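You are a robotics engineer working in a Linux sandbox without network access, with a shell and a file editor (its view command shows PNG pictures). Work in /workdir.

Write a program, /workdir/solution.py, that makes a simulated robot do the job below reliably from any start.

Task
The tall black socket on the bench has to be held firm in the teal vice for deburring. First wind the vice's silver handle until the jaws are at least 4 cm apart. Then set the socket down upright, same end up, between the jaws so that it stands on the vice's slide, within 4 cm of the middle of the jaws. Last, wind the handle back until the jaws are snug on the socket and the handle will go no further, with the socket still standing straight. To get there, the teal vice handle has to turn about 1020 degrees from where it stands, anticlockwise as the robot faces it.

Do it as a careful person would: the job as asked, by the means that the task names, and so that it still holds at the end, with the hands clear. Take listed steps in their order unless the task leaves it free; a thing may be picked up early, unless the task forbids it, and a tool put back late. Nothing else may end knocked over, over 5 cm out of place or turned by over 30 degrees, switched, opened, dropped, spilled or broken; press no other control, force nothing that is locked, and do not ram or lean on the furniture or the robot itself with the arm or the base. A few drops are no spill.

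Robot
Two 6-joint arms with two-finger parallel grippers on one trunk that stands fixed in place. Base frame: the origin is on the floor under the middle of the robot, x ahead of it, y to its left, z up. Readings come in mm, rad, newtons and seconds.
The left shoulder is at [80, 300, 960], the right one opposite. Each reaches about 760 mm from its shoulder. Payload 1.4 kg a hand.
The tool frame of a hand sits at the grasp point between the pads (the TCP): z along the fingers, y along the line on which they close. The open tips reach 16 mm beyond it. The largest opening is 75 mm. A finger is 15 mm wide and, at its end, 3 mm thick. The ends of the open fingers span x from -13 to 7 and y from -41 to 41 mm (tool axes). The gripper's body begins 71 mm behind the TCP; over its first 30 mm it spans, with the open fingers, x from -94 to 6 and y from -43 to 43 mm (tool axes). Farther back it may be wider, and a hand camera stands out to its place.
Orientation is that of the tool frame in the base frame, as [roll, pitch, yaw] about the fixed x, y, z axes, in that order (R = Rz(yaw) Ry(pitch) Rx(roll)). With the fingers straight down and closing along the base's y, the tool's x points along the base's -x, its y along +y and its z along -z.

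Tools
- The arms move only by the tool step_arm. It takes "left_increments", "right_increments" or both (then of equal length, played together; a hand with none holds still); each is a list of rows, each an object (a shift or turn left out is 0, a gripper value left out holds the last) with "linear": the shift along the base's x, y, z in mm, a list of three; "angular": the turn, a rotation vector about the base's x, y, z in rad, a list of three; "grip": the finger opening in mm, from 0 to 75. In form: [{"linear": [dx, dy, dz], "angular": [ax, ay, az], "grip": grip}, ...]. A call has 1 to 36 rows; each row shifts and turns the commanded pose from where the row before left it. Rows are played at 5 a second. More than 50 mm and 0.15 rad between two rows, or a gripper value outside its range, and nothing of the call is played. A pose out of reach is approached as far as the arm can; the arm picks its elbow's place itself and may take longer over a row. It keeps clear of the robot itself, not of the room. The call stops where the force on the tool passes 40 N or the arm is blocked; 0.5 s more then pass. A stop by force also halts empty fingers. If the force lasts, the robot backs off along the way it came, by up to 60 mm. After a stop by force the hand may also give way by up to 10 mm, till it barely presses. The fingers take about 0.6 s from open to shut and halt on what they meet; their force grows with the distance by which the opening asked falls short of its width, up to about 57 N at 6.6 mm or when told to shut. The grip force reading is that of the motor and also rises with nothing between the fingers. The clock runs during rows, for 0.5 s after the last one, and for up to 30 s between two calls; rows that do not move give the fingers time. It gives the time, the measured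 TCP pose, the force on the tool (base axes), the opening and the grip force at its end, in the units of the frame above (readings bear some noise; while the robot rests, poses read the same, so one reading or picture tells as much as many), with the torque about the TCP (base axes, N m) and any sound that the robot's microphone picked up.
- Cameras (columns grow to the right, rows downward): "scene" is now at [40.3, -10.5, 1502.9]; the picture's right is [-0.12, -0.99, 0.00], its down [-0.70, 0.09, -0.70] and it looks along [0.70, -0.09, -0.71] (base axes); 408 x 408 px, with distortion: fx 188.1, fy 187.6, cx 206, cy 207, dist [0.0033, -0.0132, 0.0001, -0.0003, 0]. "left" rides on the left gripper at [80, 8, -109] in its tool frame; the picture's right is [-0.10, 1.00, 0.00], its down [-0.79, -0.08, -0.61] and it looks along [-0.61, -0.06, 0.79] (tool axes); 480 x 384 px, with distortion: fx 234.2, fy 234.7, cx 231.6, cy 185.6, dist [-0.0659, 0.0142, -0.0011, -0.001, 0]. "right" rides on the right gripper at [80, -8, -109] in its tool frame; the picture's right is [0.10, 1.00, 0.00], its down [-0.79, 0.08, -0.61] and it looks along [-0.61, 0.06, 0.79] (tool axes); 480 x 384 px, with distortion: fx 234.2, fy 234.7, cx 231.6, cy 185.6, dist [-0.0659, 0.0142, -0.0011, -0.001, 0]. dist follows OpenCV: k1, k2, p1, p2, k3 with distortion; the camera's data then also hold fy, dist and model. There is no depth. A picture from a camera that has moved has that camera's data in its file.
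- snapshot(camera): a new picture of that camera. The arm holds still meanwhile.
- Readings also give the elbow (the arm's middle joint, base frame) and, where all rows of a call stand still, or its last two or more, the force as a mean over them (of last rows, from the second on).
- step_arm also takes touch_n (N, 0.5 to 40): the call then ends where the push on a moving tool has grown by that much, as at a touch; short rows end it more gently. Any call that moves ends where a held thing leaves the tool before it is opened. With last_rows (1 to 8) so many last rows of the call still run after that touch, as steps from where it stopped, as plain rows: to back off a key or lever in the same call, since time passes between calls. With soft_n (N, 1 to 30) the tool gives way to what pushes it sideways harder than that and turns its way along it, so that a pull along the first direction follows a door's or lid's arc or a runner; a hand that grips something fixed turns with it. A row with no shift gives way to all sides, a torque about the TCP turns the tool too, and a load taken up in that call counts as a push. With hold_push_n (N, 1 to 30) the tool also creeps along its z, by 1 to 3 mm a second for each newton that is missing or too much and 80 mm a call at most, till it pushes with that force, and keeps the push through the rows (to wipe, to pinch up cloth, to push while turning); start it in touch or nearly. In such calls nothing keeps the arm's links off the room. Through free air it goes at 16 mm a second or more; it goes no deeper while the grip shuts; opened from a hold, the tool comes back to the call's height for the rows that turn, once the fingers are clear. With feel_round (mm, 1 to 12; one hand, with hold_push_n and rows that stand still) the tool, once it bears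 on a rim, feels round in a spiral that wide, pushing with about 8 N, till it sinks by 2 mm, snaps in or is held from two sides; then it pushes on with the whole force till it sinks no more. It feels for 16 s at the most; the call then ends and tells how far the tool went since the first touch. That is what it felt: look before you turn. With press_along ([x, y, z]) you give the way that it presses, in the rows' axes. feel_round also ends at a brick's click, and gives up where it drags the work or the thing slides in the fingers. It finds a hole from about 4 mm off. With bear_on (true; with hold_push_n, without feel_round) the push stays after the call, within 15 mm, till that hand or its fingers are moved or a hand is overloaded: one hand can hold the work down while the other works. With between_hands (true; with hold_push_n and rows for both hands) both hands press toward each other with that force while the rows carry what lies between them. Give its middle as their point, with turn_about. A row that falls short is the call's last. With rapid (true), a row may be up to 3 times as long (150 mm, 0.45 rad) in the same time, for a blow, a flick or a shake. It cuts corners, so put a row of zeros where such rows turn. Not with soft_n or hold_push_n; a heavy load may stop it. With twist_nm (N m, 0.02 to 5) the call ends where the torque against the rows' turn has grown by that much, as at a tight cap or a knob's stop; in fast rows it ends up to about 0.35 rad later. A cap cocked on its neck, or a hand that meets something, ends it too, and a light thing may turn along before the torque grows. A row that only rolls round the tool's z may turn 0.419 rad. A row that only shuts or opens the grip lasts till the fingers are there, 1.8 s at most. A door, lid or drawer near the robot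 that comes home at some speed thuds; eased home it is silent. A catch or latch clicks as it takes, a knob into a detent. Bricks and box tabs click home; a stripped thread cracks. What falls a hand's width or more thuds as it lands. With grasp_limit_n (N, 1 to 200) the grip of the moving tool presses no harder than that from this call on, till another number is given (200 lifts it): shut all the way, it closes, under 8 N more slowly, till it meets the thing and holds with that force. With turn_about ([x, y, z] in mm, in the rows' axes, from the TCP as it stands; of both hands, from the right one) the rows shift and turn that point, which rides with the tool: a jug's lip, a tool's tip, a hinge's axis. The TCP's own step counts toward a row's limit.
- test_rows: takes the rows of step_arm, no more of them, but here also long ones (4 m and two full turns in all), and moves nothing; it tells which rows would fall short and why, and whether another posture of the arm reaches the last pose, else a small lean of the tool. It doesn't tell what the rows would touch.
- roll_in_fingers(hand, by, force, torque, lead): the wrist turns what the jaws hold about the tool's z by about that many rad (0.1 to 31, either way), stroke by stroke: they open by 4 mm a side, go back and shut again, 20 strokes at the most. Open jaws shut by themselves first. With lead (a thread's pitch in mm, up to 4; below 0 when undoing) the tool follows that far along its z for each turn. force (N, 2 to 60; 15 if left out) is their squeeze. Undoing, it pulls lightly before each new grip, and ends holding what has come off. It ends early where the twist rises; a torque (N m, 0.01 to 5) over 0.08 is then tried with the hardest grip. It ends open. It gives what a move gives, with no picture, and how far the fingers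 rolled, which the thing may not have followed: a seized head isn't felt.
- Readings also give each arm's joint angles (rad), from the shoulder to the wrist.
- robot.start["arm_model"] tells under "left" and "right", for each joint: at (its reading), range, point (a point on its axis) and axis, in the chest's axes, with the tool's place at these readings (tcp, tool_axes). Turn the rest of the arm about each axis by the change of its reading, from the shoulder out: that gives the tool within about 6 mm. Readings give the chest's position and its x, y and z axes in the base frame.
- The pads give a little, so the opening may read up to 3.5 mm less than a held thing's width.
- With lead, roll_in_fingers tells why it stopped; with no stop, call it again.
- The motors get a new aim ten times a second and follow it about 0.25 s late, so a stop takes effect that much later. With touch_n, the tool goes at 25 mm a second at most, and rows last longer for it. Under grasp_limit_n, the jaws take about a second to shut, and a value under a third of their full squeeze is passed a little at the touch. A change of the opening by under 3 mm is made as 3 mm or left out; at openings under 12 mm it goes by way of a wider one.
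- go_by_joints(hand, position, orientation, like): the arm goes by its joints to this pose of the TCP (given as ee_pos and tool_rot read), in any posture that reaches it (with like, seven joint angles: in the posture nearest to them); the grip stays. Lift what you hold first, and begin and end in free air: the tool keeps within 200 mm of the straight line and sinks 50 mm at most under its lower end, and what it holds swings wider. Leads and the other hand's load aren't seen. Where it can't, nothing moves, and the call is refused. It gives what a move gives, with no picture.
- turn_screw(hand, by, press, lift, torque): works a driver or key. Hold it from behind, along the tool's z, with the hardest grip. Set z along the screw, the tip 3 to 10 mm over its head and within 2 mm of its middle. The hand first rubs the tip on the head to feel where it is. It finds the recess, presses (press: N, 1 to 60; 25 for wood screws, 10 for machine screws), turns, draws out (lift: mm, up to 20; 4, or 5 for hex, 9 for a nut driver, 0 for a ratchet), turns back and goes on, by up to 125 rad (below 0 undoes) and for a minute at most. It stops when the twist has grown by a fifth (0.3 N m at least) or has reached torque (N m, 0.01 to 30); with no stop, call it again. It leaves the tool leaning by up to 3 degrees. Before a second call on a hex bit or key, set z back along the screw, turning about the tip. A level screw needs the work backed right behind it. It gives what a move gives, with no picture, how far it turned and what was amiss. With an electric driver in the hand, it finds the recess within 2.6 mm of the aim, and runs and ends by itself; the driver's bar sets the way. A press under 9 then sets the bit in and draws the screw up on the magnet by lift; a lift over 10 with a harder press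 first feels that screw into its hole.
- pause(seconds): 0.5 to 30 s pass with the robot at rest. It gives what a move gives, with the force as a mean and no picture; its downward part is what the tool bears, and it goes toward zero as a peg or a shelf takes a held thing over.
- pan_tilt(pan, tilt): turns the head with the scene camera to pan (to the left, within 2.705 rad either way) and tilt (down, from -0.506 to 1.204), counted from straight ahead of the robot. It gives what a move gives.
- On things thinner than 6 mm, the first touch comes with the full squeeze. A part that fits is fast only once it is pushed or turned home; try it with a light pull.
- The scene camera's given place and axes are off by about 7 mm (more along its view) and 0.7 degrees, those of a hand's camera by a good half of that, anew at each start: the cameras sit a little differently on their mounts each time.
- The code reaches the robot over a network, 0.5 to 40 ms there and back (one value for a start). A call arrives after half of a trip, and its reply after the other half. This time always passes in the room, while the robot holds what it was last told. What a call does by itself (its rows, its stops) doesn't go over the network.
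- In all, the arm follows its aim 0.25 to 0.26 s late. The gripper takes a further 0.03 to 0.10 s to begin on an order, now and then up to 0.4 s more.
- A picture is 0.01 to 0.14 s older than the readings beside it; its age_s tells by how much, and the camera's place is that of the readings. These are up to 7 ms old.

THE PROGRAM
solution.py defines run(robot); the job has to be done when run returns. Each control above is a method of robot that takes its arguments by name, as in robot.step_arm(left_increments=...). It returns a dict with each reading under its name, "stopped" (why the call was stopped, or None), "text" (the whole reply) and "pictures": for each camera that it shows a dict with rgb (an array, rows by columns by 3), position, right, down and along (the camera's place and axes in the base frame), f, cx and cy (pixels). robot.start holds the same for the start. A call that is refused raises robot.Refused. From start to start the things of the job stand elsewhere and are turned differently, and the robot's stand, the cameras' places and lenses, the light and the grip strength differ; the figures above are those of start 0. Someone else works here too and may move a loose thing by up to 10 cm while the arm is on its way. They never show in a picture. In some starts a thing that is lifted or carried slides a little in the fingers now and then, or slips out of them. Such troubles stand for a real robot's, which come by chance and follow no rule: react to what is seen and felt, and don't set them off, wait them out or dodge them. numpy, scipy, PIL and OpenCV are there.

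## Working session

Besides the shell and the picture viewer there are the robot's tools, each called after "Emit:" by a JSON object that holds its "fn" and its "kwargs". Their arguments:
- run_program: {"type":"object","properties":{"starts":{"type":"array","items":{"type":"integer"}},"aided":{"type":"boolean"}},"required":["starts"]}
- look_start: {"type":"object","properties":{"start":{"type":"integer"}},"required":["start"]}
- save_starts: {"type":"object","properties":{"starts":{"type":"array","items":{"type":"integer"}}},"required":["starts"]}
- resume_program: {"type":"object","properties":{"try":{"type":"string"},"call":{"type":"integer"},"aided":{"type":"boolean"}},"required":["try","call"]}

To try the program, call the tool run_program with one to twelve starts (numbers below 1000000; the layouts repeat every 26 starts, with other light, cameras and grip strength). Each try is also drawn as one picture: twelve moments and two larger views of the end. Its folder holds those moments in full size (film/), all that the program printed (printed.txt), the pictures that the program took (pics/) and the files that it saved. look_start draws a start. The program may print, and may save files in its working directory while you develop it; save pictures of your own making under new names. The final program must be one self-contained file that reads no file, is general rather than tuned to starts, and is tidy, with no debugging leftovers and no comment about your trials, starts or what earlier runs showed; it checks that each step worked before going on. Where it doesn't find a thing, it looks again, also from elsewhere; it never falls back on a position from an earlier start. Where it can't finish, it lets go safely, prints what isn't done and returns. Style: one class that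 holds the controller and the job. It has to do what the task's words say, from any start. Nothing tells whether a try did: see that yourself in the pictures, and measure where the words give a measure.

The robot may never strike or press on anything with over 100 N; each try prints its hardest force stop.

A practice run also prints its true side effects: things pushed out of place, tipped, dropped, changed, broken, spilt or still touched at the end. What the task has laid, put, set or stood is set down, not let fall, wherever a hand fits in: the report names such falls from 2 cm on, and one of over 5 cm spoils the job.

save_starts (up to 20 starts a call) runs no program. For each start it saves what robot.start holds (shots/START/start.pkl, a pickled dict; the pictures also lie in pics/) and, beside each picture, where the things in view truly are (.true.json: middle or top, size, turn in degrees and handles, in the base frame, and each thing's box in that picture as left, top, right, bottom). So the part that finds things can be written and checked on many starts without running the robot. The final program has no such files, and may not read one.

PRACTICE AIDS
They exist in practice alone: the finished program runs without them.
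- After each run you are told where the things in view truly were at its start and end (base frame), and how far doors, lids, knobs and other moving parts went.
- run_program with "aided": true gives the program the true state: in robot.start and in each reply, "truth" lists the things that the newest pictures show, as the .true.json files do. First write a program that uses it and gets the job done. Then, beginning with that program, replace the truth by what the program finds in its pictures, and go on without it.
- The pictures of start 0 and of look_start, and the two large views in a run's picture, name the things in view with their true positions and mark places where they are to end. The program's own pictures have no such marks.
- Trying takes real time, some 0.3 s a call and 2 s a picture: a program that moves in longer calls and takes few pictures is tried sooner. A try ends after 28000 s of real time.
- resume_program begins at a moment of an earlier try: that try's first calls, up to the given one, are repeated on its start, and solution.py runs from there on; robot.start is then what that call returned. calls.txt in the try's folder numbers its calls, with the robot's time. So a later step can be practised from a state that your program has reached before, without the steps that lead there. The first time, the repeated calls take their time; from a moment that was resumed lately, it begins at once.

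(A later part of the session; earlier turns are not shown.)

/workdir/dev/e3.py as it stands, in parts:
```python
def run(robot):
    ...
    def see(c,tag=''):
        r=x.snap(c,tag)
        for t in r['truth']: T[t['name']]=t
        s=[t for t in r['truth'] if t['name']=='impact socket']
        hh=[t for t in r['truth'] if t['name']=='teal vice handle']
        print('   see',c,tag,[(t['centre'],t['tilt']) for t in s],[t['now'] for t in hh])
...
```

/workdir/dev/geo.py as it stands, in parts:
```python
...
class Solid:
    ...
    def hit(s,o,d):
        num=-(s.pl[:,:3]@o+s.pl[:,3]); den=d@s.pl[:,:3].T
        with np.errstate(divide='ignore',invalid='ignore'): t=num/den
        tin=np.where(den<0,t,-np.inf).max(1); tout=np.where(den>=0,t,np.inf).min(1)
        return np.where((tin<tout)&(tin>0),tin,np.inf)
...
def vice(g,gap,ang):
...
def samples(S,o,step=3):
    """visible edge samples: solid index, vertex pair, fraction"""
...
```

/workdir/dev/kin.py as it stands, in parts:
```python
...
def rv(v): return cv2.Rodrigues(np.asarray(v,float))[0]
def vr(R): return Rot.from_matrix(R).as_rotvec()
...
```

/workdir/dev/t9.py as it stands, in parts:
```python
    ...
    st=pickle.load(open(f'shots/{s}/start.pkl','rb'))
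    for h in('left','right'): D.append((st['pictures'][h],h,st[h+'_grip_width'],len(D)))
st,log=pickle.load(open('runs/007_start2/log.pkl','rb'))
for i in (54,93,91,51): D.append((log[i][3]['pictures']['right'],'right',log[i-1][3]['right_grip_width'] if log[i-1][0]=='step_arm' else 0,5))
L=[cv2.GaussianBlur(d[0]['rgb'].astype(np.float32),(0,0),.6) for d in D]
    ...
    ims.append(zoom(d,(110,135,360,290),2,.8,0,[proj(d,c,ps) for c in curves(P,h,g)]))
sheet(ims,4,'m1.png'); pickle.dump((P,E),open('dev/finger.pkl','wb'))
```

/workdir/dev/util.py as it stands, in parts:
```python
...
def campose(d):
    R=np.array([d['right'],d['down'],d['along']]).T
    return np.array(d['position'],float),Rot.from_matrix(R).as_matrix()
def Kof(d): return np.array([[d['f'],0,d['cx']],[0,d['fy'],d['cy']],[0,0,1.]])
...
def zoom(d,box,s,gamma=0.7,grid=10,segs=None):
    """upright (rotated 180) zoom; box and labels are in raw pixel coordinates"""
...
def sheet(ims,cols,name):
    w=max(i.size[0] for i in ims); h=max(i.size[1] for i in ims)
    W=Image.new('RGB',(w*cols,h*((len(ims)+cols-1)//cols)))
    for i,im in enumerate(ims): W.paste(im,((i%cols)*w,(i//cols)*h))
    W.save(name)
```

View /workdir/start0/pics/000_scene.png

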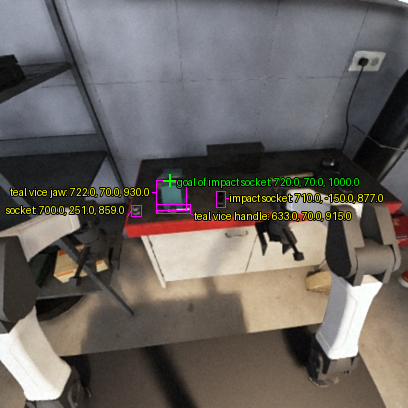

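View /workdir/m1.png

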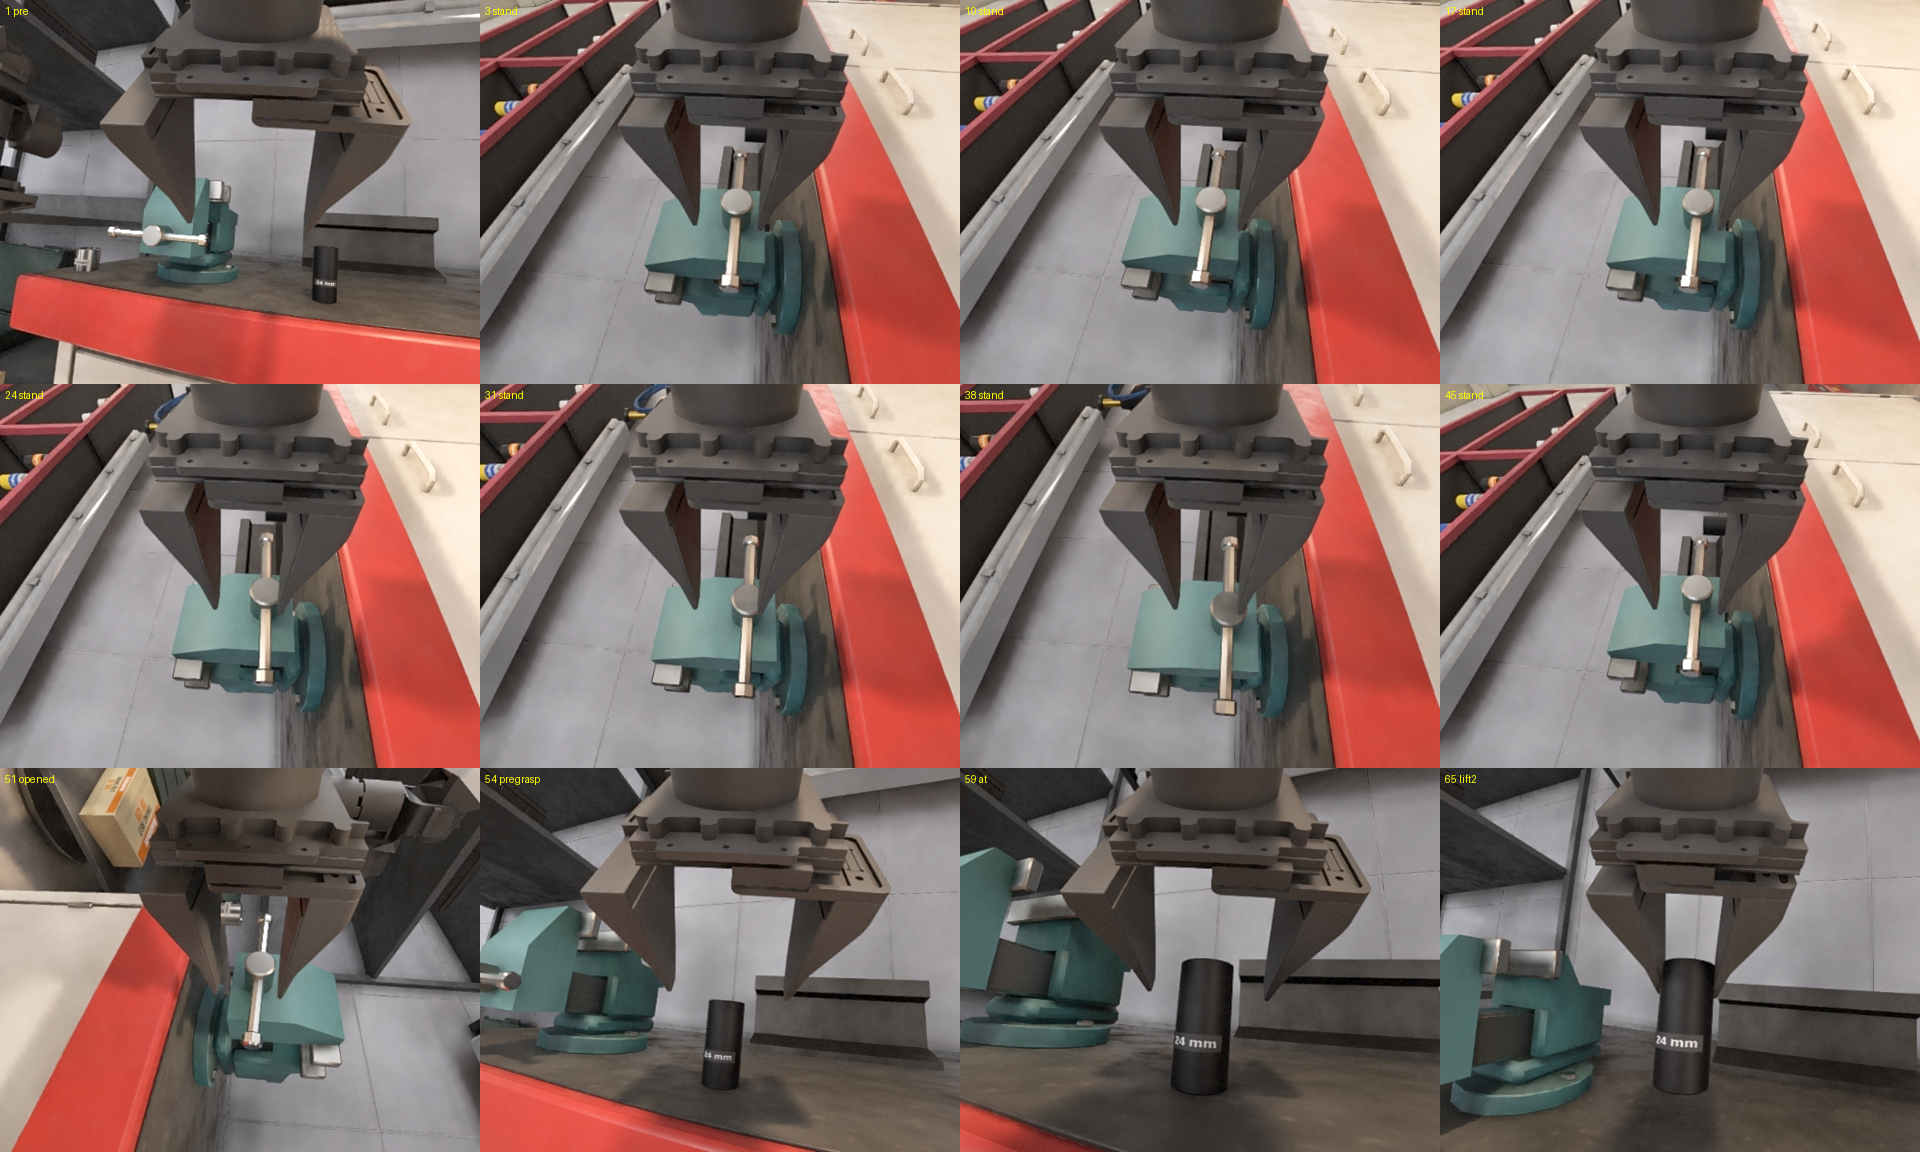

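```bash
cd /workdir && cat dev/t4.py; cat > dev/t10.py <<'E'
from geo import *
st,log=pickle.load(open('runs/005_start2/log.pkl','rb'))
ims=[]
for i,(n,tag,k,r,c) in enumerate(log):
    if n=='snapshot' and k['camera']!='scene':
        im=Image.fromarray(r['pictures'][k['camera']]['rgb']).rotate(180).point(lambda v:255*(v/255)**0.7); ImageDraw.Draw(im).text((5,5),f'{i} {tag}',fill='yellow'); ims.append(im.resize((384,307)))
sheet(ims,5,'m1.png')
E
python3 dev/t10.py
```

```text
from geo import *
O=np.array([643,70,840.])
ims=[]
for f,gap,b in (('006_start2/pics/006_right',27,(110,30,340,260)),('006_start2/pics/071_right',38.9,(100,20,330,250)),('005_start2/pics/047_left',27,(100,0,330,230)),('005_start2/pics/051_left',27,(130,0,360,230))):
    d=loadpic('runs/'+f+'.png'); p,R=campose(d)
    ims.append(overlay(d,vice(G,gap,0),(p-O,R),b,4))
sheet(ims,2,'m1.png')
```

View /workdir/m1.png

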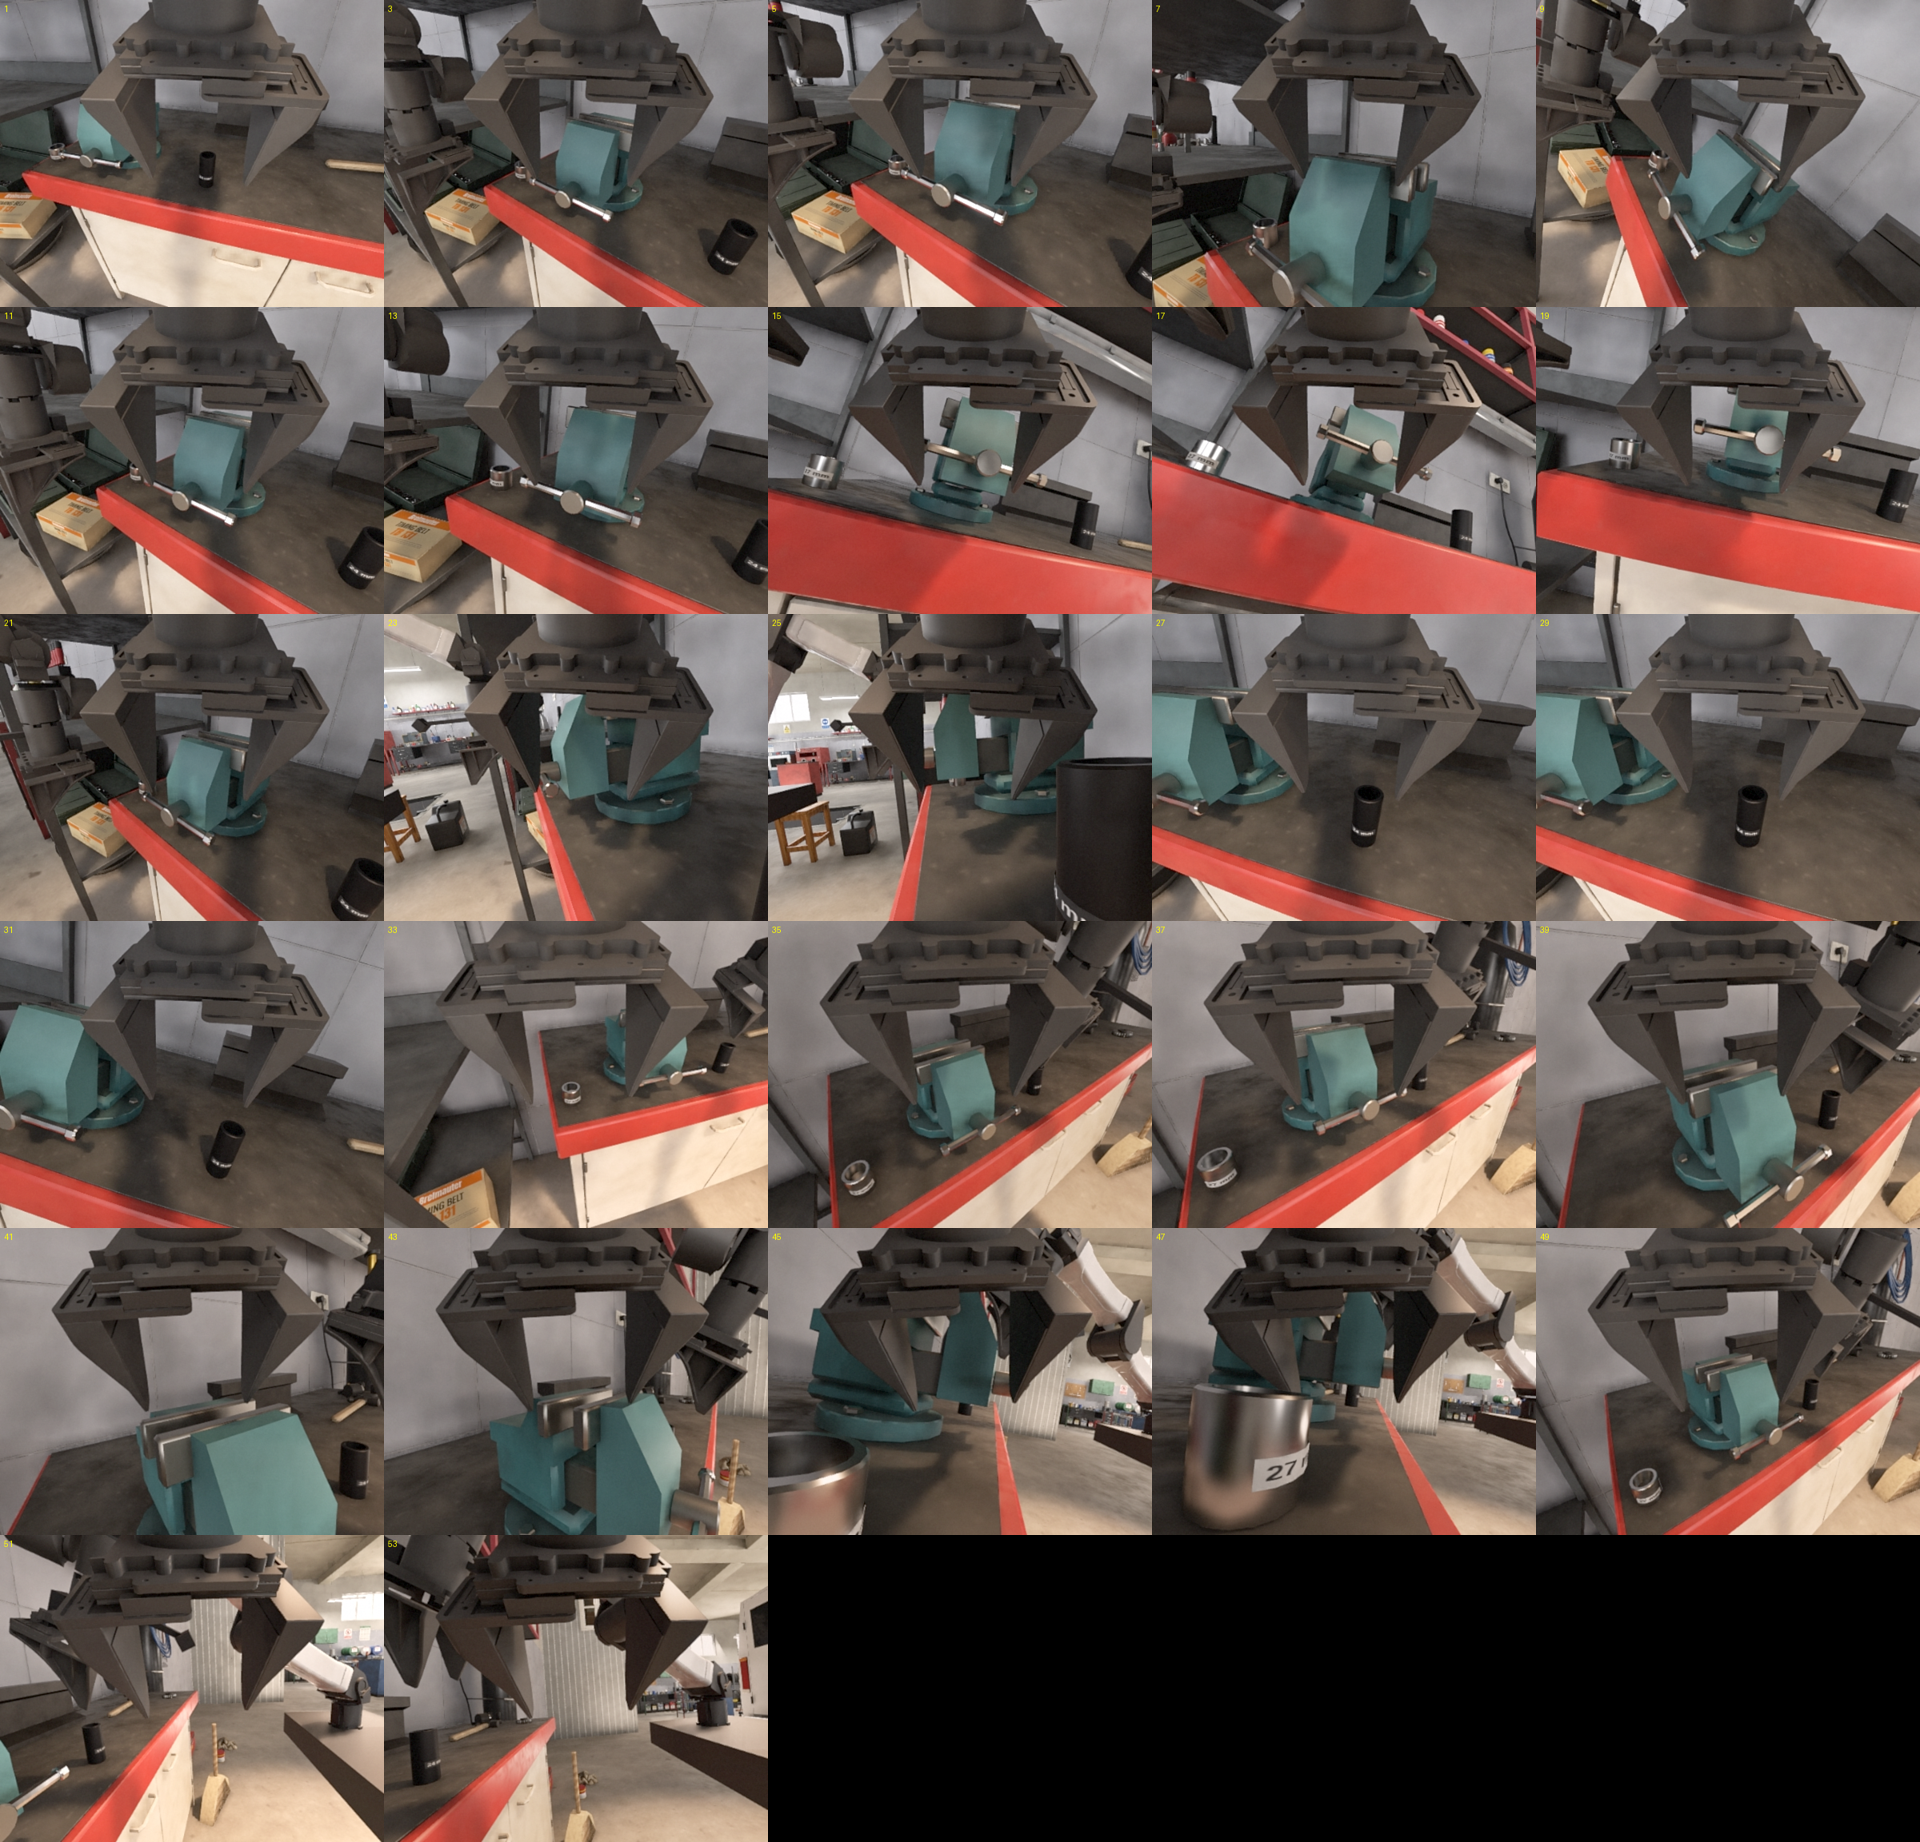

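```bash
cd /workdir && cat > dev/t10.py <<'E'
from geo import *
ims=[]
for run,idx in (('005_start2',[(43,(130,0,370,200)),(39,(110,0,350,200))]),('007_start2',[(65,(280,10,480,230)),(71,(200,0,440,240)),(59,(260,70,480,300)),(93,(150,0,390,220))])):
    st,log=pickle.load(open(f'runs/{run}/log.pkl','rb'))
    for i,b in idx:
        n,tag,k,r,c=log[i]; ims.append(zoom(r['pictures'][k['camera']],b,3,0.6,0))
sheet(ims,3,'m1.png')
E
python3 dev/t10.py
```

```text
(no output)
```

View /workdir/m1.png

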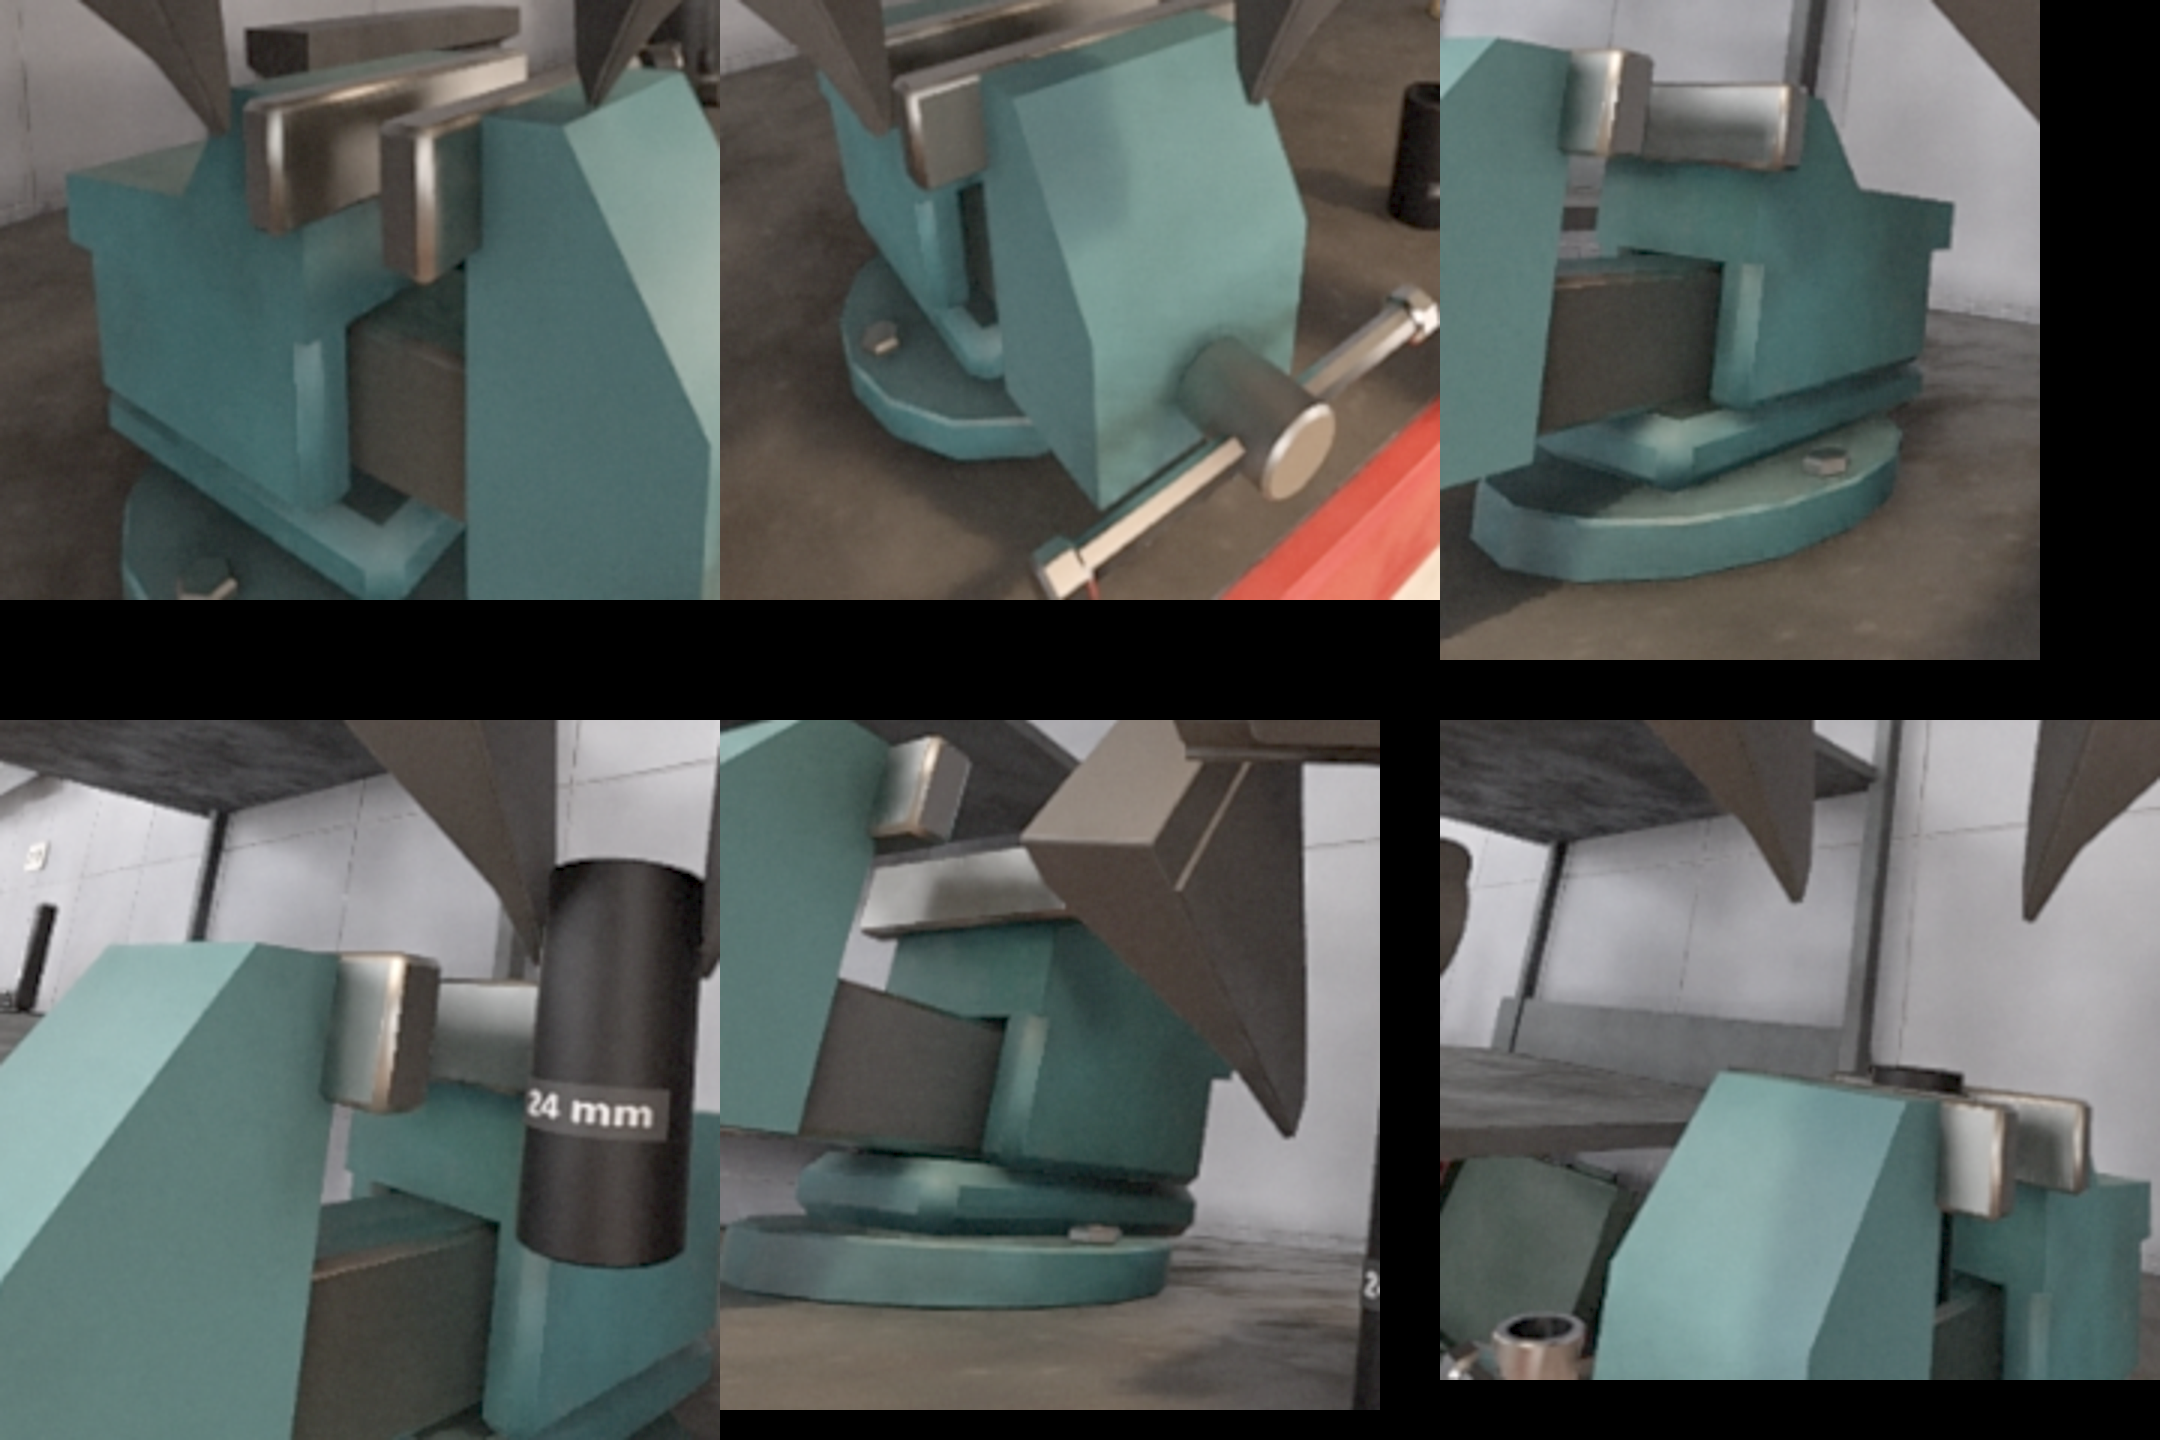

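```bash
cd /workdir && cat > dev/fit.py <<'E'
from geo import *
from types import SimpleNamespace as NS
from scipy.sparse import lil_matrix
FP=pickle.load(open('dev/finger.pkl','rb'))
def NOM(h):
    s=1 if h=='left' else -1
    R=np.array([[-.097*s,.995,-.001],[-.787,-.077*s,-.612],[-.609,-.059*s,.791]]).T
    return np.array([80,8*s,-109.]),Rot.from_matrix(R).as_matrix()
def mkview(d):
    K=Kof(d); im=cv2.undistort(d['rgb'],K,np.array(d['dist'],float)).astype(np.float32)
    im=cv2.GaussianBlur(im,(0,0),.6)
    b=cv2.GaussianBlur(im,(0,0),.8)+12
    p,R=campose(d)
    return NS(im=im,teal=np.log((b[...,1]*.7+b[...,2]*.3)/b[...,0]),f=np.array([K[0,0],K[1,1]]),c=K[:2,2],pos=p,rot=R,hid=np.zeros(im.shape[:2],np.uint8))
def pin(v,P,pose):
    c=(P-pose[0])@pose[1]; return c[...,:2]/np.maximum(c[...,2:],1)*v.f+v.c
FING=np.array([(7,28,-60),(7,21.7,-44),(7,13.3,-24),(7,8.85,-14),(7,6,-4),(7,2.5,16),(7,0,16),(-4,0,17.2),(-15,0,4.8),(-30,0,-18),(-45,0,-41),(-60,0,-51),(-60,28,-70)])
def hide(v,mount,g):
    for s in(-1,1):
        P=(FING+[0,g/2-.3,0])*[1,s,1]
        cv2.fillPoly(v.hid,[pin(v,P,mount).round().astype(np.int32)],1)
    v.hid[int(pin(v,np.array([-60,0,-51.]),mount)[1])-14:]=1
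    v.hid[:2]=1; v.hid[:,:2]=1; v.hid[:,-2:]=1
    v.hid=cv2.dilate(v.hid,np.ones((7,7),np.uint8))
def labels(v,S,pose,uv):
    d=np.c_[(uv-v.c)/v.f,np.ones(len(uv))]@pose[1].T
    T=np.array([s.hit(pose[0],d) for s in S]); return np.where(np.isfinite(T.min(0)),T.argmin(0),-1)
def coarse(v,S,pose,reach=40):
    H,W=v.hid.shape; g=np.mgrid[0:H:2,0:W:2][::-1].reshape(2,-1).T
    l=labels(v,S,pose,g).reshape(H//2,W//2); kinds=np.array([s.kind for s in S]+[''])
    T=(kinds[l]=='teal').astype(np.float32); T=T-(cv2.dilate(T,np.ones((9,9)))-T)
    I=(np.clip((v.teal-.17)/.08,-1,1)*(v.hid==0))[::2,::2].astype(np.float32); r=reach//2
    I=np.pad(I,r); c=np.argwhere(T>0).mean(0)[::-1]; best=None
    for a in(-6,-3,0,3,6):
        for sc in(.88,.94,1,1.06,1.13):
            M=cv2.getRotationMatrix2D(tuple(c),a,sc); t=cv2.warpAffine(T,M,T.shape[::-1])
            _,m,_,loc=cv2.minMaxLoc(cv2.matchTemplate(I,t,cv2.TM_CCORR)); m/=sc
            if best is None or m>best[0]: M[:,2]+=np.array(loc)-r; best=(m,M)
    return best[1]*[1,1,2]
def edges(v,uv,n,pol,r):
    s=np.arange(-r-2,r+2.01,.25); Q=uv[:,None]+s[None,:,None]*n[:,None]; Q=Q.astype(np.float32)
    get=lambda im:cv2.remap(im,Q[...,0],Q[...,1],cv2.INTER_LINEAR,borderMode=cv2.BORDER_REPLICATE)
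    pr=get(v.im); t=get(v.teal)
    g=np.linalg.norm(pr[:,11:-5]-pr[:,5:-11],axis=2); dt=(t[:,16:]-t[:,:-16])*pol[:,None]; s=s[8:-8]
    sc=np.sqrt(g)*np.where(pol[:,None]!=0,np.clip(dt/.2,0.02,1),1)*np.exp(-(s/r)**2/2)
    k=sc.argmax(1); i=np.arange(len(k)); near=np.abs(s[None]-s[k][:,None])<1.6
    pk=(g*near).max(1); w=np.clip(g-0.7*pk[:,None],0,None)*near+1e-9
    return (w*s).sum(1)/w.sum(1),np.clip(sc[i,k]/5,0,1)
def visible(v,S,pose,step=3):
    si,ia,ib,t,sil=samples(S,pose[0],step); A=np.concatenate([s.v for s in S]); P=A[ia]*(1-t)+A[ib]*t
    uv=pin(v,P,pose); tg=pin(v,P+(A[ib]-A[ia])*1e-3,pose)-uv; L=np.linalg.norm(tg,axis=1)
    n=np.c_[tg[:,1],-tg[:,0]]/(L[:,None]+1e-12); H,W=v.hid.shape
    ok=(((P-pose[0])@pose[1])[:,2]>20)&(uv>3).all(1)&(uv<[W-4,H-4]).all(1)&(L*1e3/np.linalg.norm(A[ib]-A[ia],axis=1)*step>1.2)
    ok[ok]=v.hid[uv[ok,1].astype(int),uv[ok,0].astype(int)]==0
    kinds=np.array([s.kind for s in S]+['']); a=kinds[labels(v,S,pose,uv+1.5*n)]; b=kinds[labels(v,S,pose,uv-1.5*n)]
    pol=(a=='teal')*1.-(b=='teal')
    ok&=(a!=b)|(si==0)
    ok&=~((kinds[si]=='red')&((a=='red')==(b=='red')))
    return NS(si=si[ok],ia=ia[ok],ib=ib[ok],t=t[ok],P=P[ok],uv=uv[ok],n=n[ok],pol=pol[ok])
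def moved(pose,x): return pose[0]+x[:3],rv(x[3:6])@pose[1]
def track(v,S,pose,do=True):
    if do:
        M=coarse(v,S,pose); e=visible(v,S,pose); T=e.uv@M[:,:2].T+M[:,2]; p0=pose
        pose=moved(p0,least_squares(lambda x:np.r_[(pin(v,e.P,moved(p0,x))-T).ravel()*.1,x/[6,6,6,.06,.06,.06]],np.zeros(6),x_scale=[1,1,1,.005,.005,.005]).x)
    for r in(7,5,4,3,2,2):
        e=visible(v,S,pose); o,w=edges(v,e.uv,e.n,e.pol,r); T=e.uv+o[:,None]*e.n; p0=pose
        s=least_squares(lambda x:np.r_[((pin(v,e.P,moved(p0,x))-T)*e.n).sum(1)*w,x/[10,10,10,.05,.05,.05]],np.zeros(6),x_scale=[1,1,1,.005,.005,.005],loss='cauchy',f_scale=r/4)
        pose=moved(p0,s.x)
    return pose,np.median(np.abs(s.fun))
def show(v,S,pose,s=3):
    e=visible(v,S,pose,2); uv=e.uv[np.array([S[i].kind!='red' for i in e.si])]
    c=(uv.min(0)+uv.max(0))/2; x0,y0=(c-110).astype(int)
    return zoom({'rgb':v.im.astype(np.uint8)},(x0,y0,x0+220,y0+220),s,.7,0,[[p,p+.3] for p in e.uv])
def dataset():
    D=[]; O=np.array([643,70,840.])
    for run,idx in (('005_start2',[3,5,7,9,11,13,15,19,21,23,35,37,39,41,43,49]),('007_start2',[1,3,24,45,51,54,59,65,71,91,93])):
        st,log=pickle.load(open(f'runs/{run}/log.pkl','rb'))
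        for i in idx:
            n,tag,k,r,c=log[i]; h=k['camera']; v=mkview(r['pictures'][h]); j=i
            while log[j][0]!='step_arm': j-=1
            e=FP[1][4+(h=='right')]; p,R=NOM(h); hide(v,(p+e[:3],rv(e[3:])@R),log[j][3][h+'_grip_width'])
            if i in(65,71): v.hid[:,190:280]=1
            j=i
            while not [t for t in log[j][3].get('truth',[]) if t['name']=='teal vice handle']: j-=1
            a=[t for t in log[j][3]['truth'] if t['name']=='teal vice handle'][0]['now']
            D.append(NS(v=v,gap=a/60,ang=np.radians(a),pose=(v.pos-O,v.rot),name=f'{run} {i}'))
    return D
if __name__=='__main__':
    D=dataset(); ims=[]
    for d in D:
        S=[Solid(*s) for s in vice(G,d.gap,d.ang)]; p0=d.pose
        d.pose,q=track(d.v,S,p0); print(d.name,q,d.pose[0]-p0[0],np.degrees(vr(d.pose[1]@p0[1].T)))
        ims.append(show(d.v,S,d.pose,2))
    sheet(ims[:25],5,'m1.png'); pickle.dump([d.pose for d in D],open('dev/poses.pkl','wb'))
E
time python3 dev/fit.py
```

```text
005_start2 3 0.46380939748139194 [ 7.93 -5.38  0.71] [-0.6  -1.05  2.34]
005_start2 5 0.29933808004842366 [-1.3   2.58  4.99] [ 0.74  0.83 -1.21]
005_start2 7 0.29093308832493814 [-8.25  2.34 -3.53] [ 0.95 -0.23 -1.  ]
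005_start2 9 0.310905357108886 [-9.57 -0.4  -1.03] [ 1.32 -0.61 -1.06]
005_start2 11 0.3847948145357004 [10.56  6.55  3.63] [-1.51 -0.14  0.6 ]
005_start2 13 0.38067268031421236 [  1.01  -5.47 -16.01] [ 0.6  -4.62  2.01]
005_start2 15 0.40943717806665825 [1.82 6.62 4.61] [ 0.81 -0.08 -1.79]
005_start2 19 0.20587943962381747 [11.66  0.36  7.66] [1.4  1.18 0.76]
005_start2 21 0.3743839895067225 [-1.33 -2.5   0.94] [ 0.46 -0.5   0.44]
005_start2 23 0.19853650026511377 [-2.92  5.02  3.26] [-0.57 -0.21 -1.1 ]
005_start2 35 0.3393307960374316 [  2.07   0.27 -13.91] [-0.59 -0.59 -0.21]
005_start2 37 0.28458730261224735 [ 13.55  -1.02 -25.61] [-1.28 -3.15 -1.87]
005_start2 39 0.34463376490040476 [  8.11  -6.63 -13.62] [ 0.24  0.63 -0.66]
005_start2 41 0.26200953648671593 [  1.51  -4.6  -11.19] [ 0.43  0.74 -0.61]
005_start2 43 0.4277971727716769 [ -5.2   -8.51 -10.8 ] [-0.46  1.    1.53]
005_start2 49 0.3853370214856836 [  4.69  -0.56 -11.38] [-0.53  0.38 -0.61]
007_start2 1 0.3828790825419947 [12.31  5.28  6.38] [1.7  0.67 0.61]
007_start2 3 0.4386616458757324 [ 0.03 -6.97  4.47] [ 0.83 -0.75 -0.09]
007_start2 24 0.3712662740007712 [ 2.54 -0.71  1.49] [ 0.79 -1.51 -1.31]
007_start2 45 0.40914495844837495 [ 3.93 -3.43  3.84] [ 0.51 -0.81 -1.62]
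007_start2 51 0.5143333317978164 [ 2.25 -7.22  0.17] [ 1.15 -0.71  1.05]
007_start2 54 0.329252190419203 [-11.22  11.98   4.24] [ 1.38  0.52 -1.23]
007_start2 59 0.34570110664599973 [-4.48 10.26  2.92] [1.89 1.23 1.28]
007_start2 65 0.23775383150316795 [ 35.11 -16.97   5.04] [-1.34 -1.    9.32]
007_start2 71 0.24725567323360043 [-6.42 10.51 -1.75] [0.56 1.31 0.33]
007_start2 91 0.19209313969320985 [ 0.23  0.53 -8.29] [1.75 0.57 2.61]
007_start2 93 0.29509568802775327 [-10.6    2.41 -20.4 ] [ 3.53 -2.26 -1.3 ]
real	0m11.002s
user	0m15.740s
sys	0m0.318s
```

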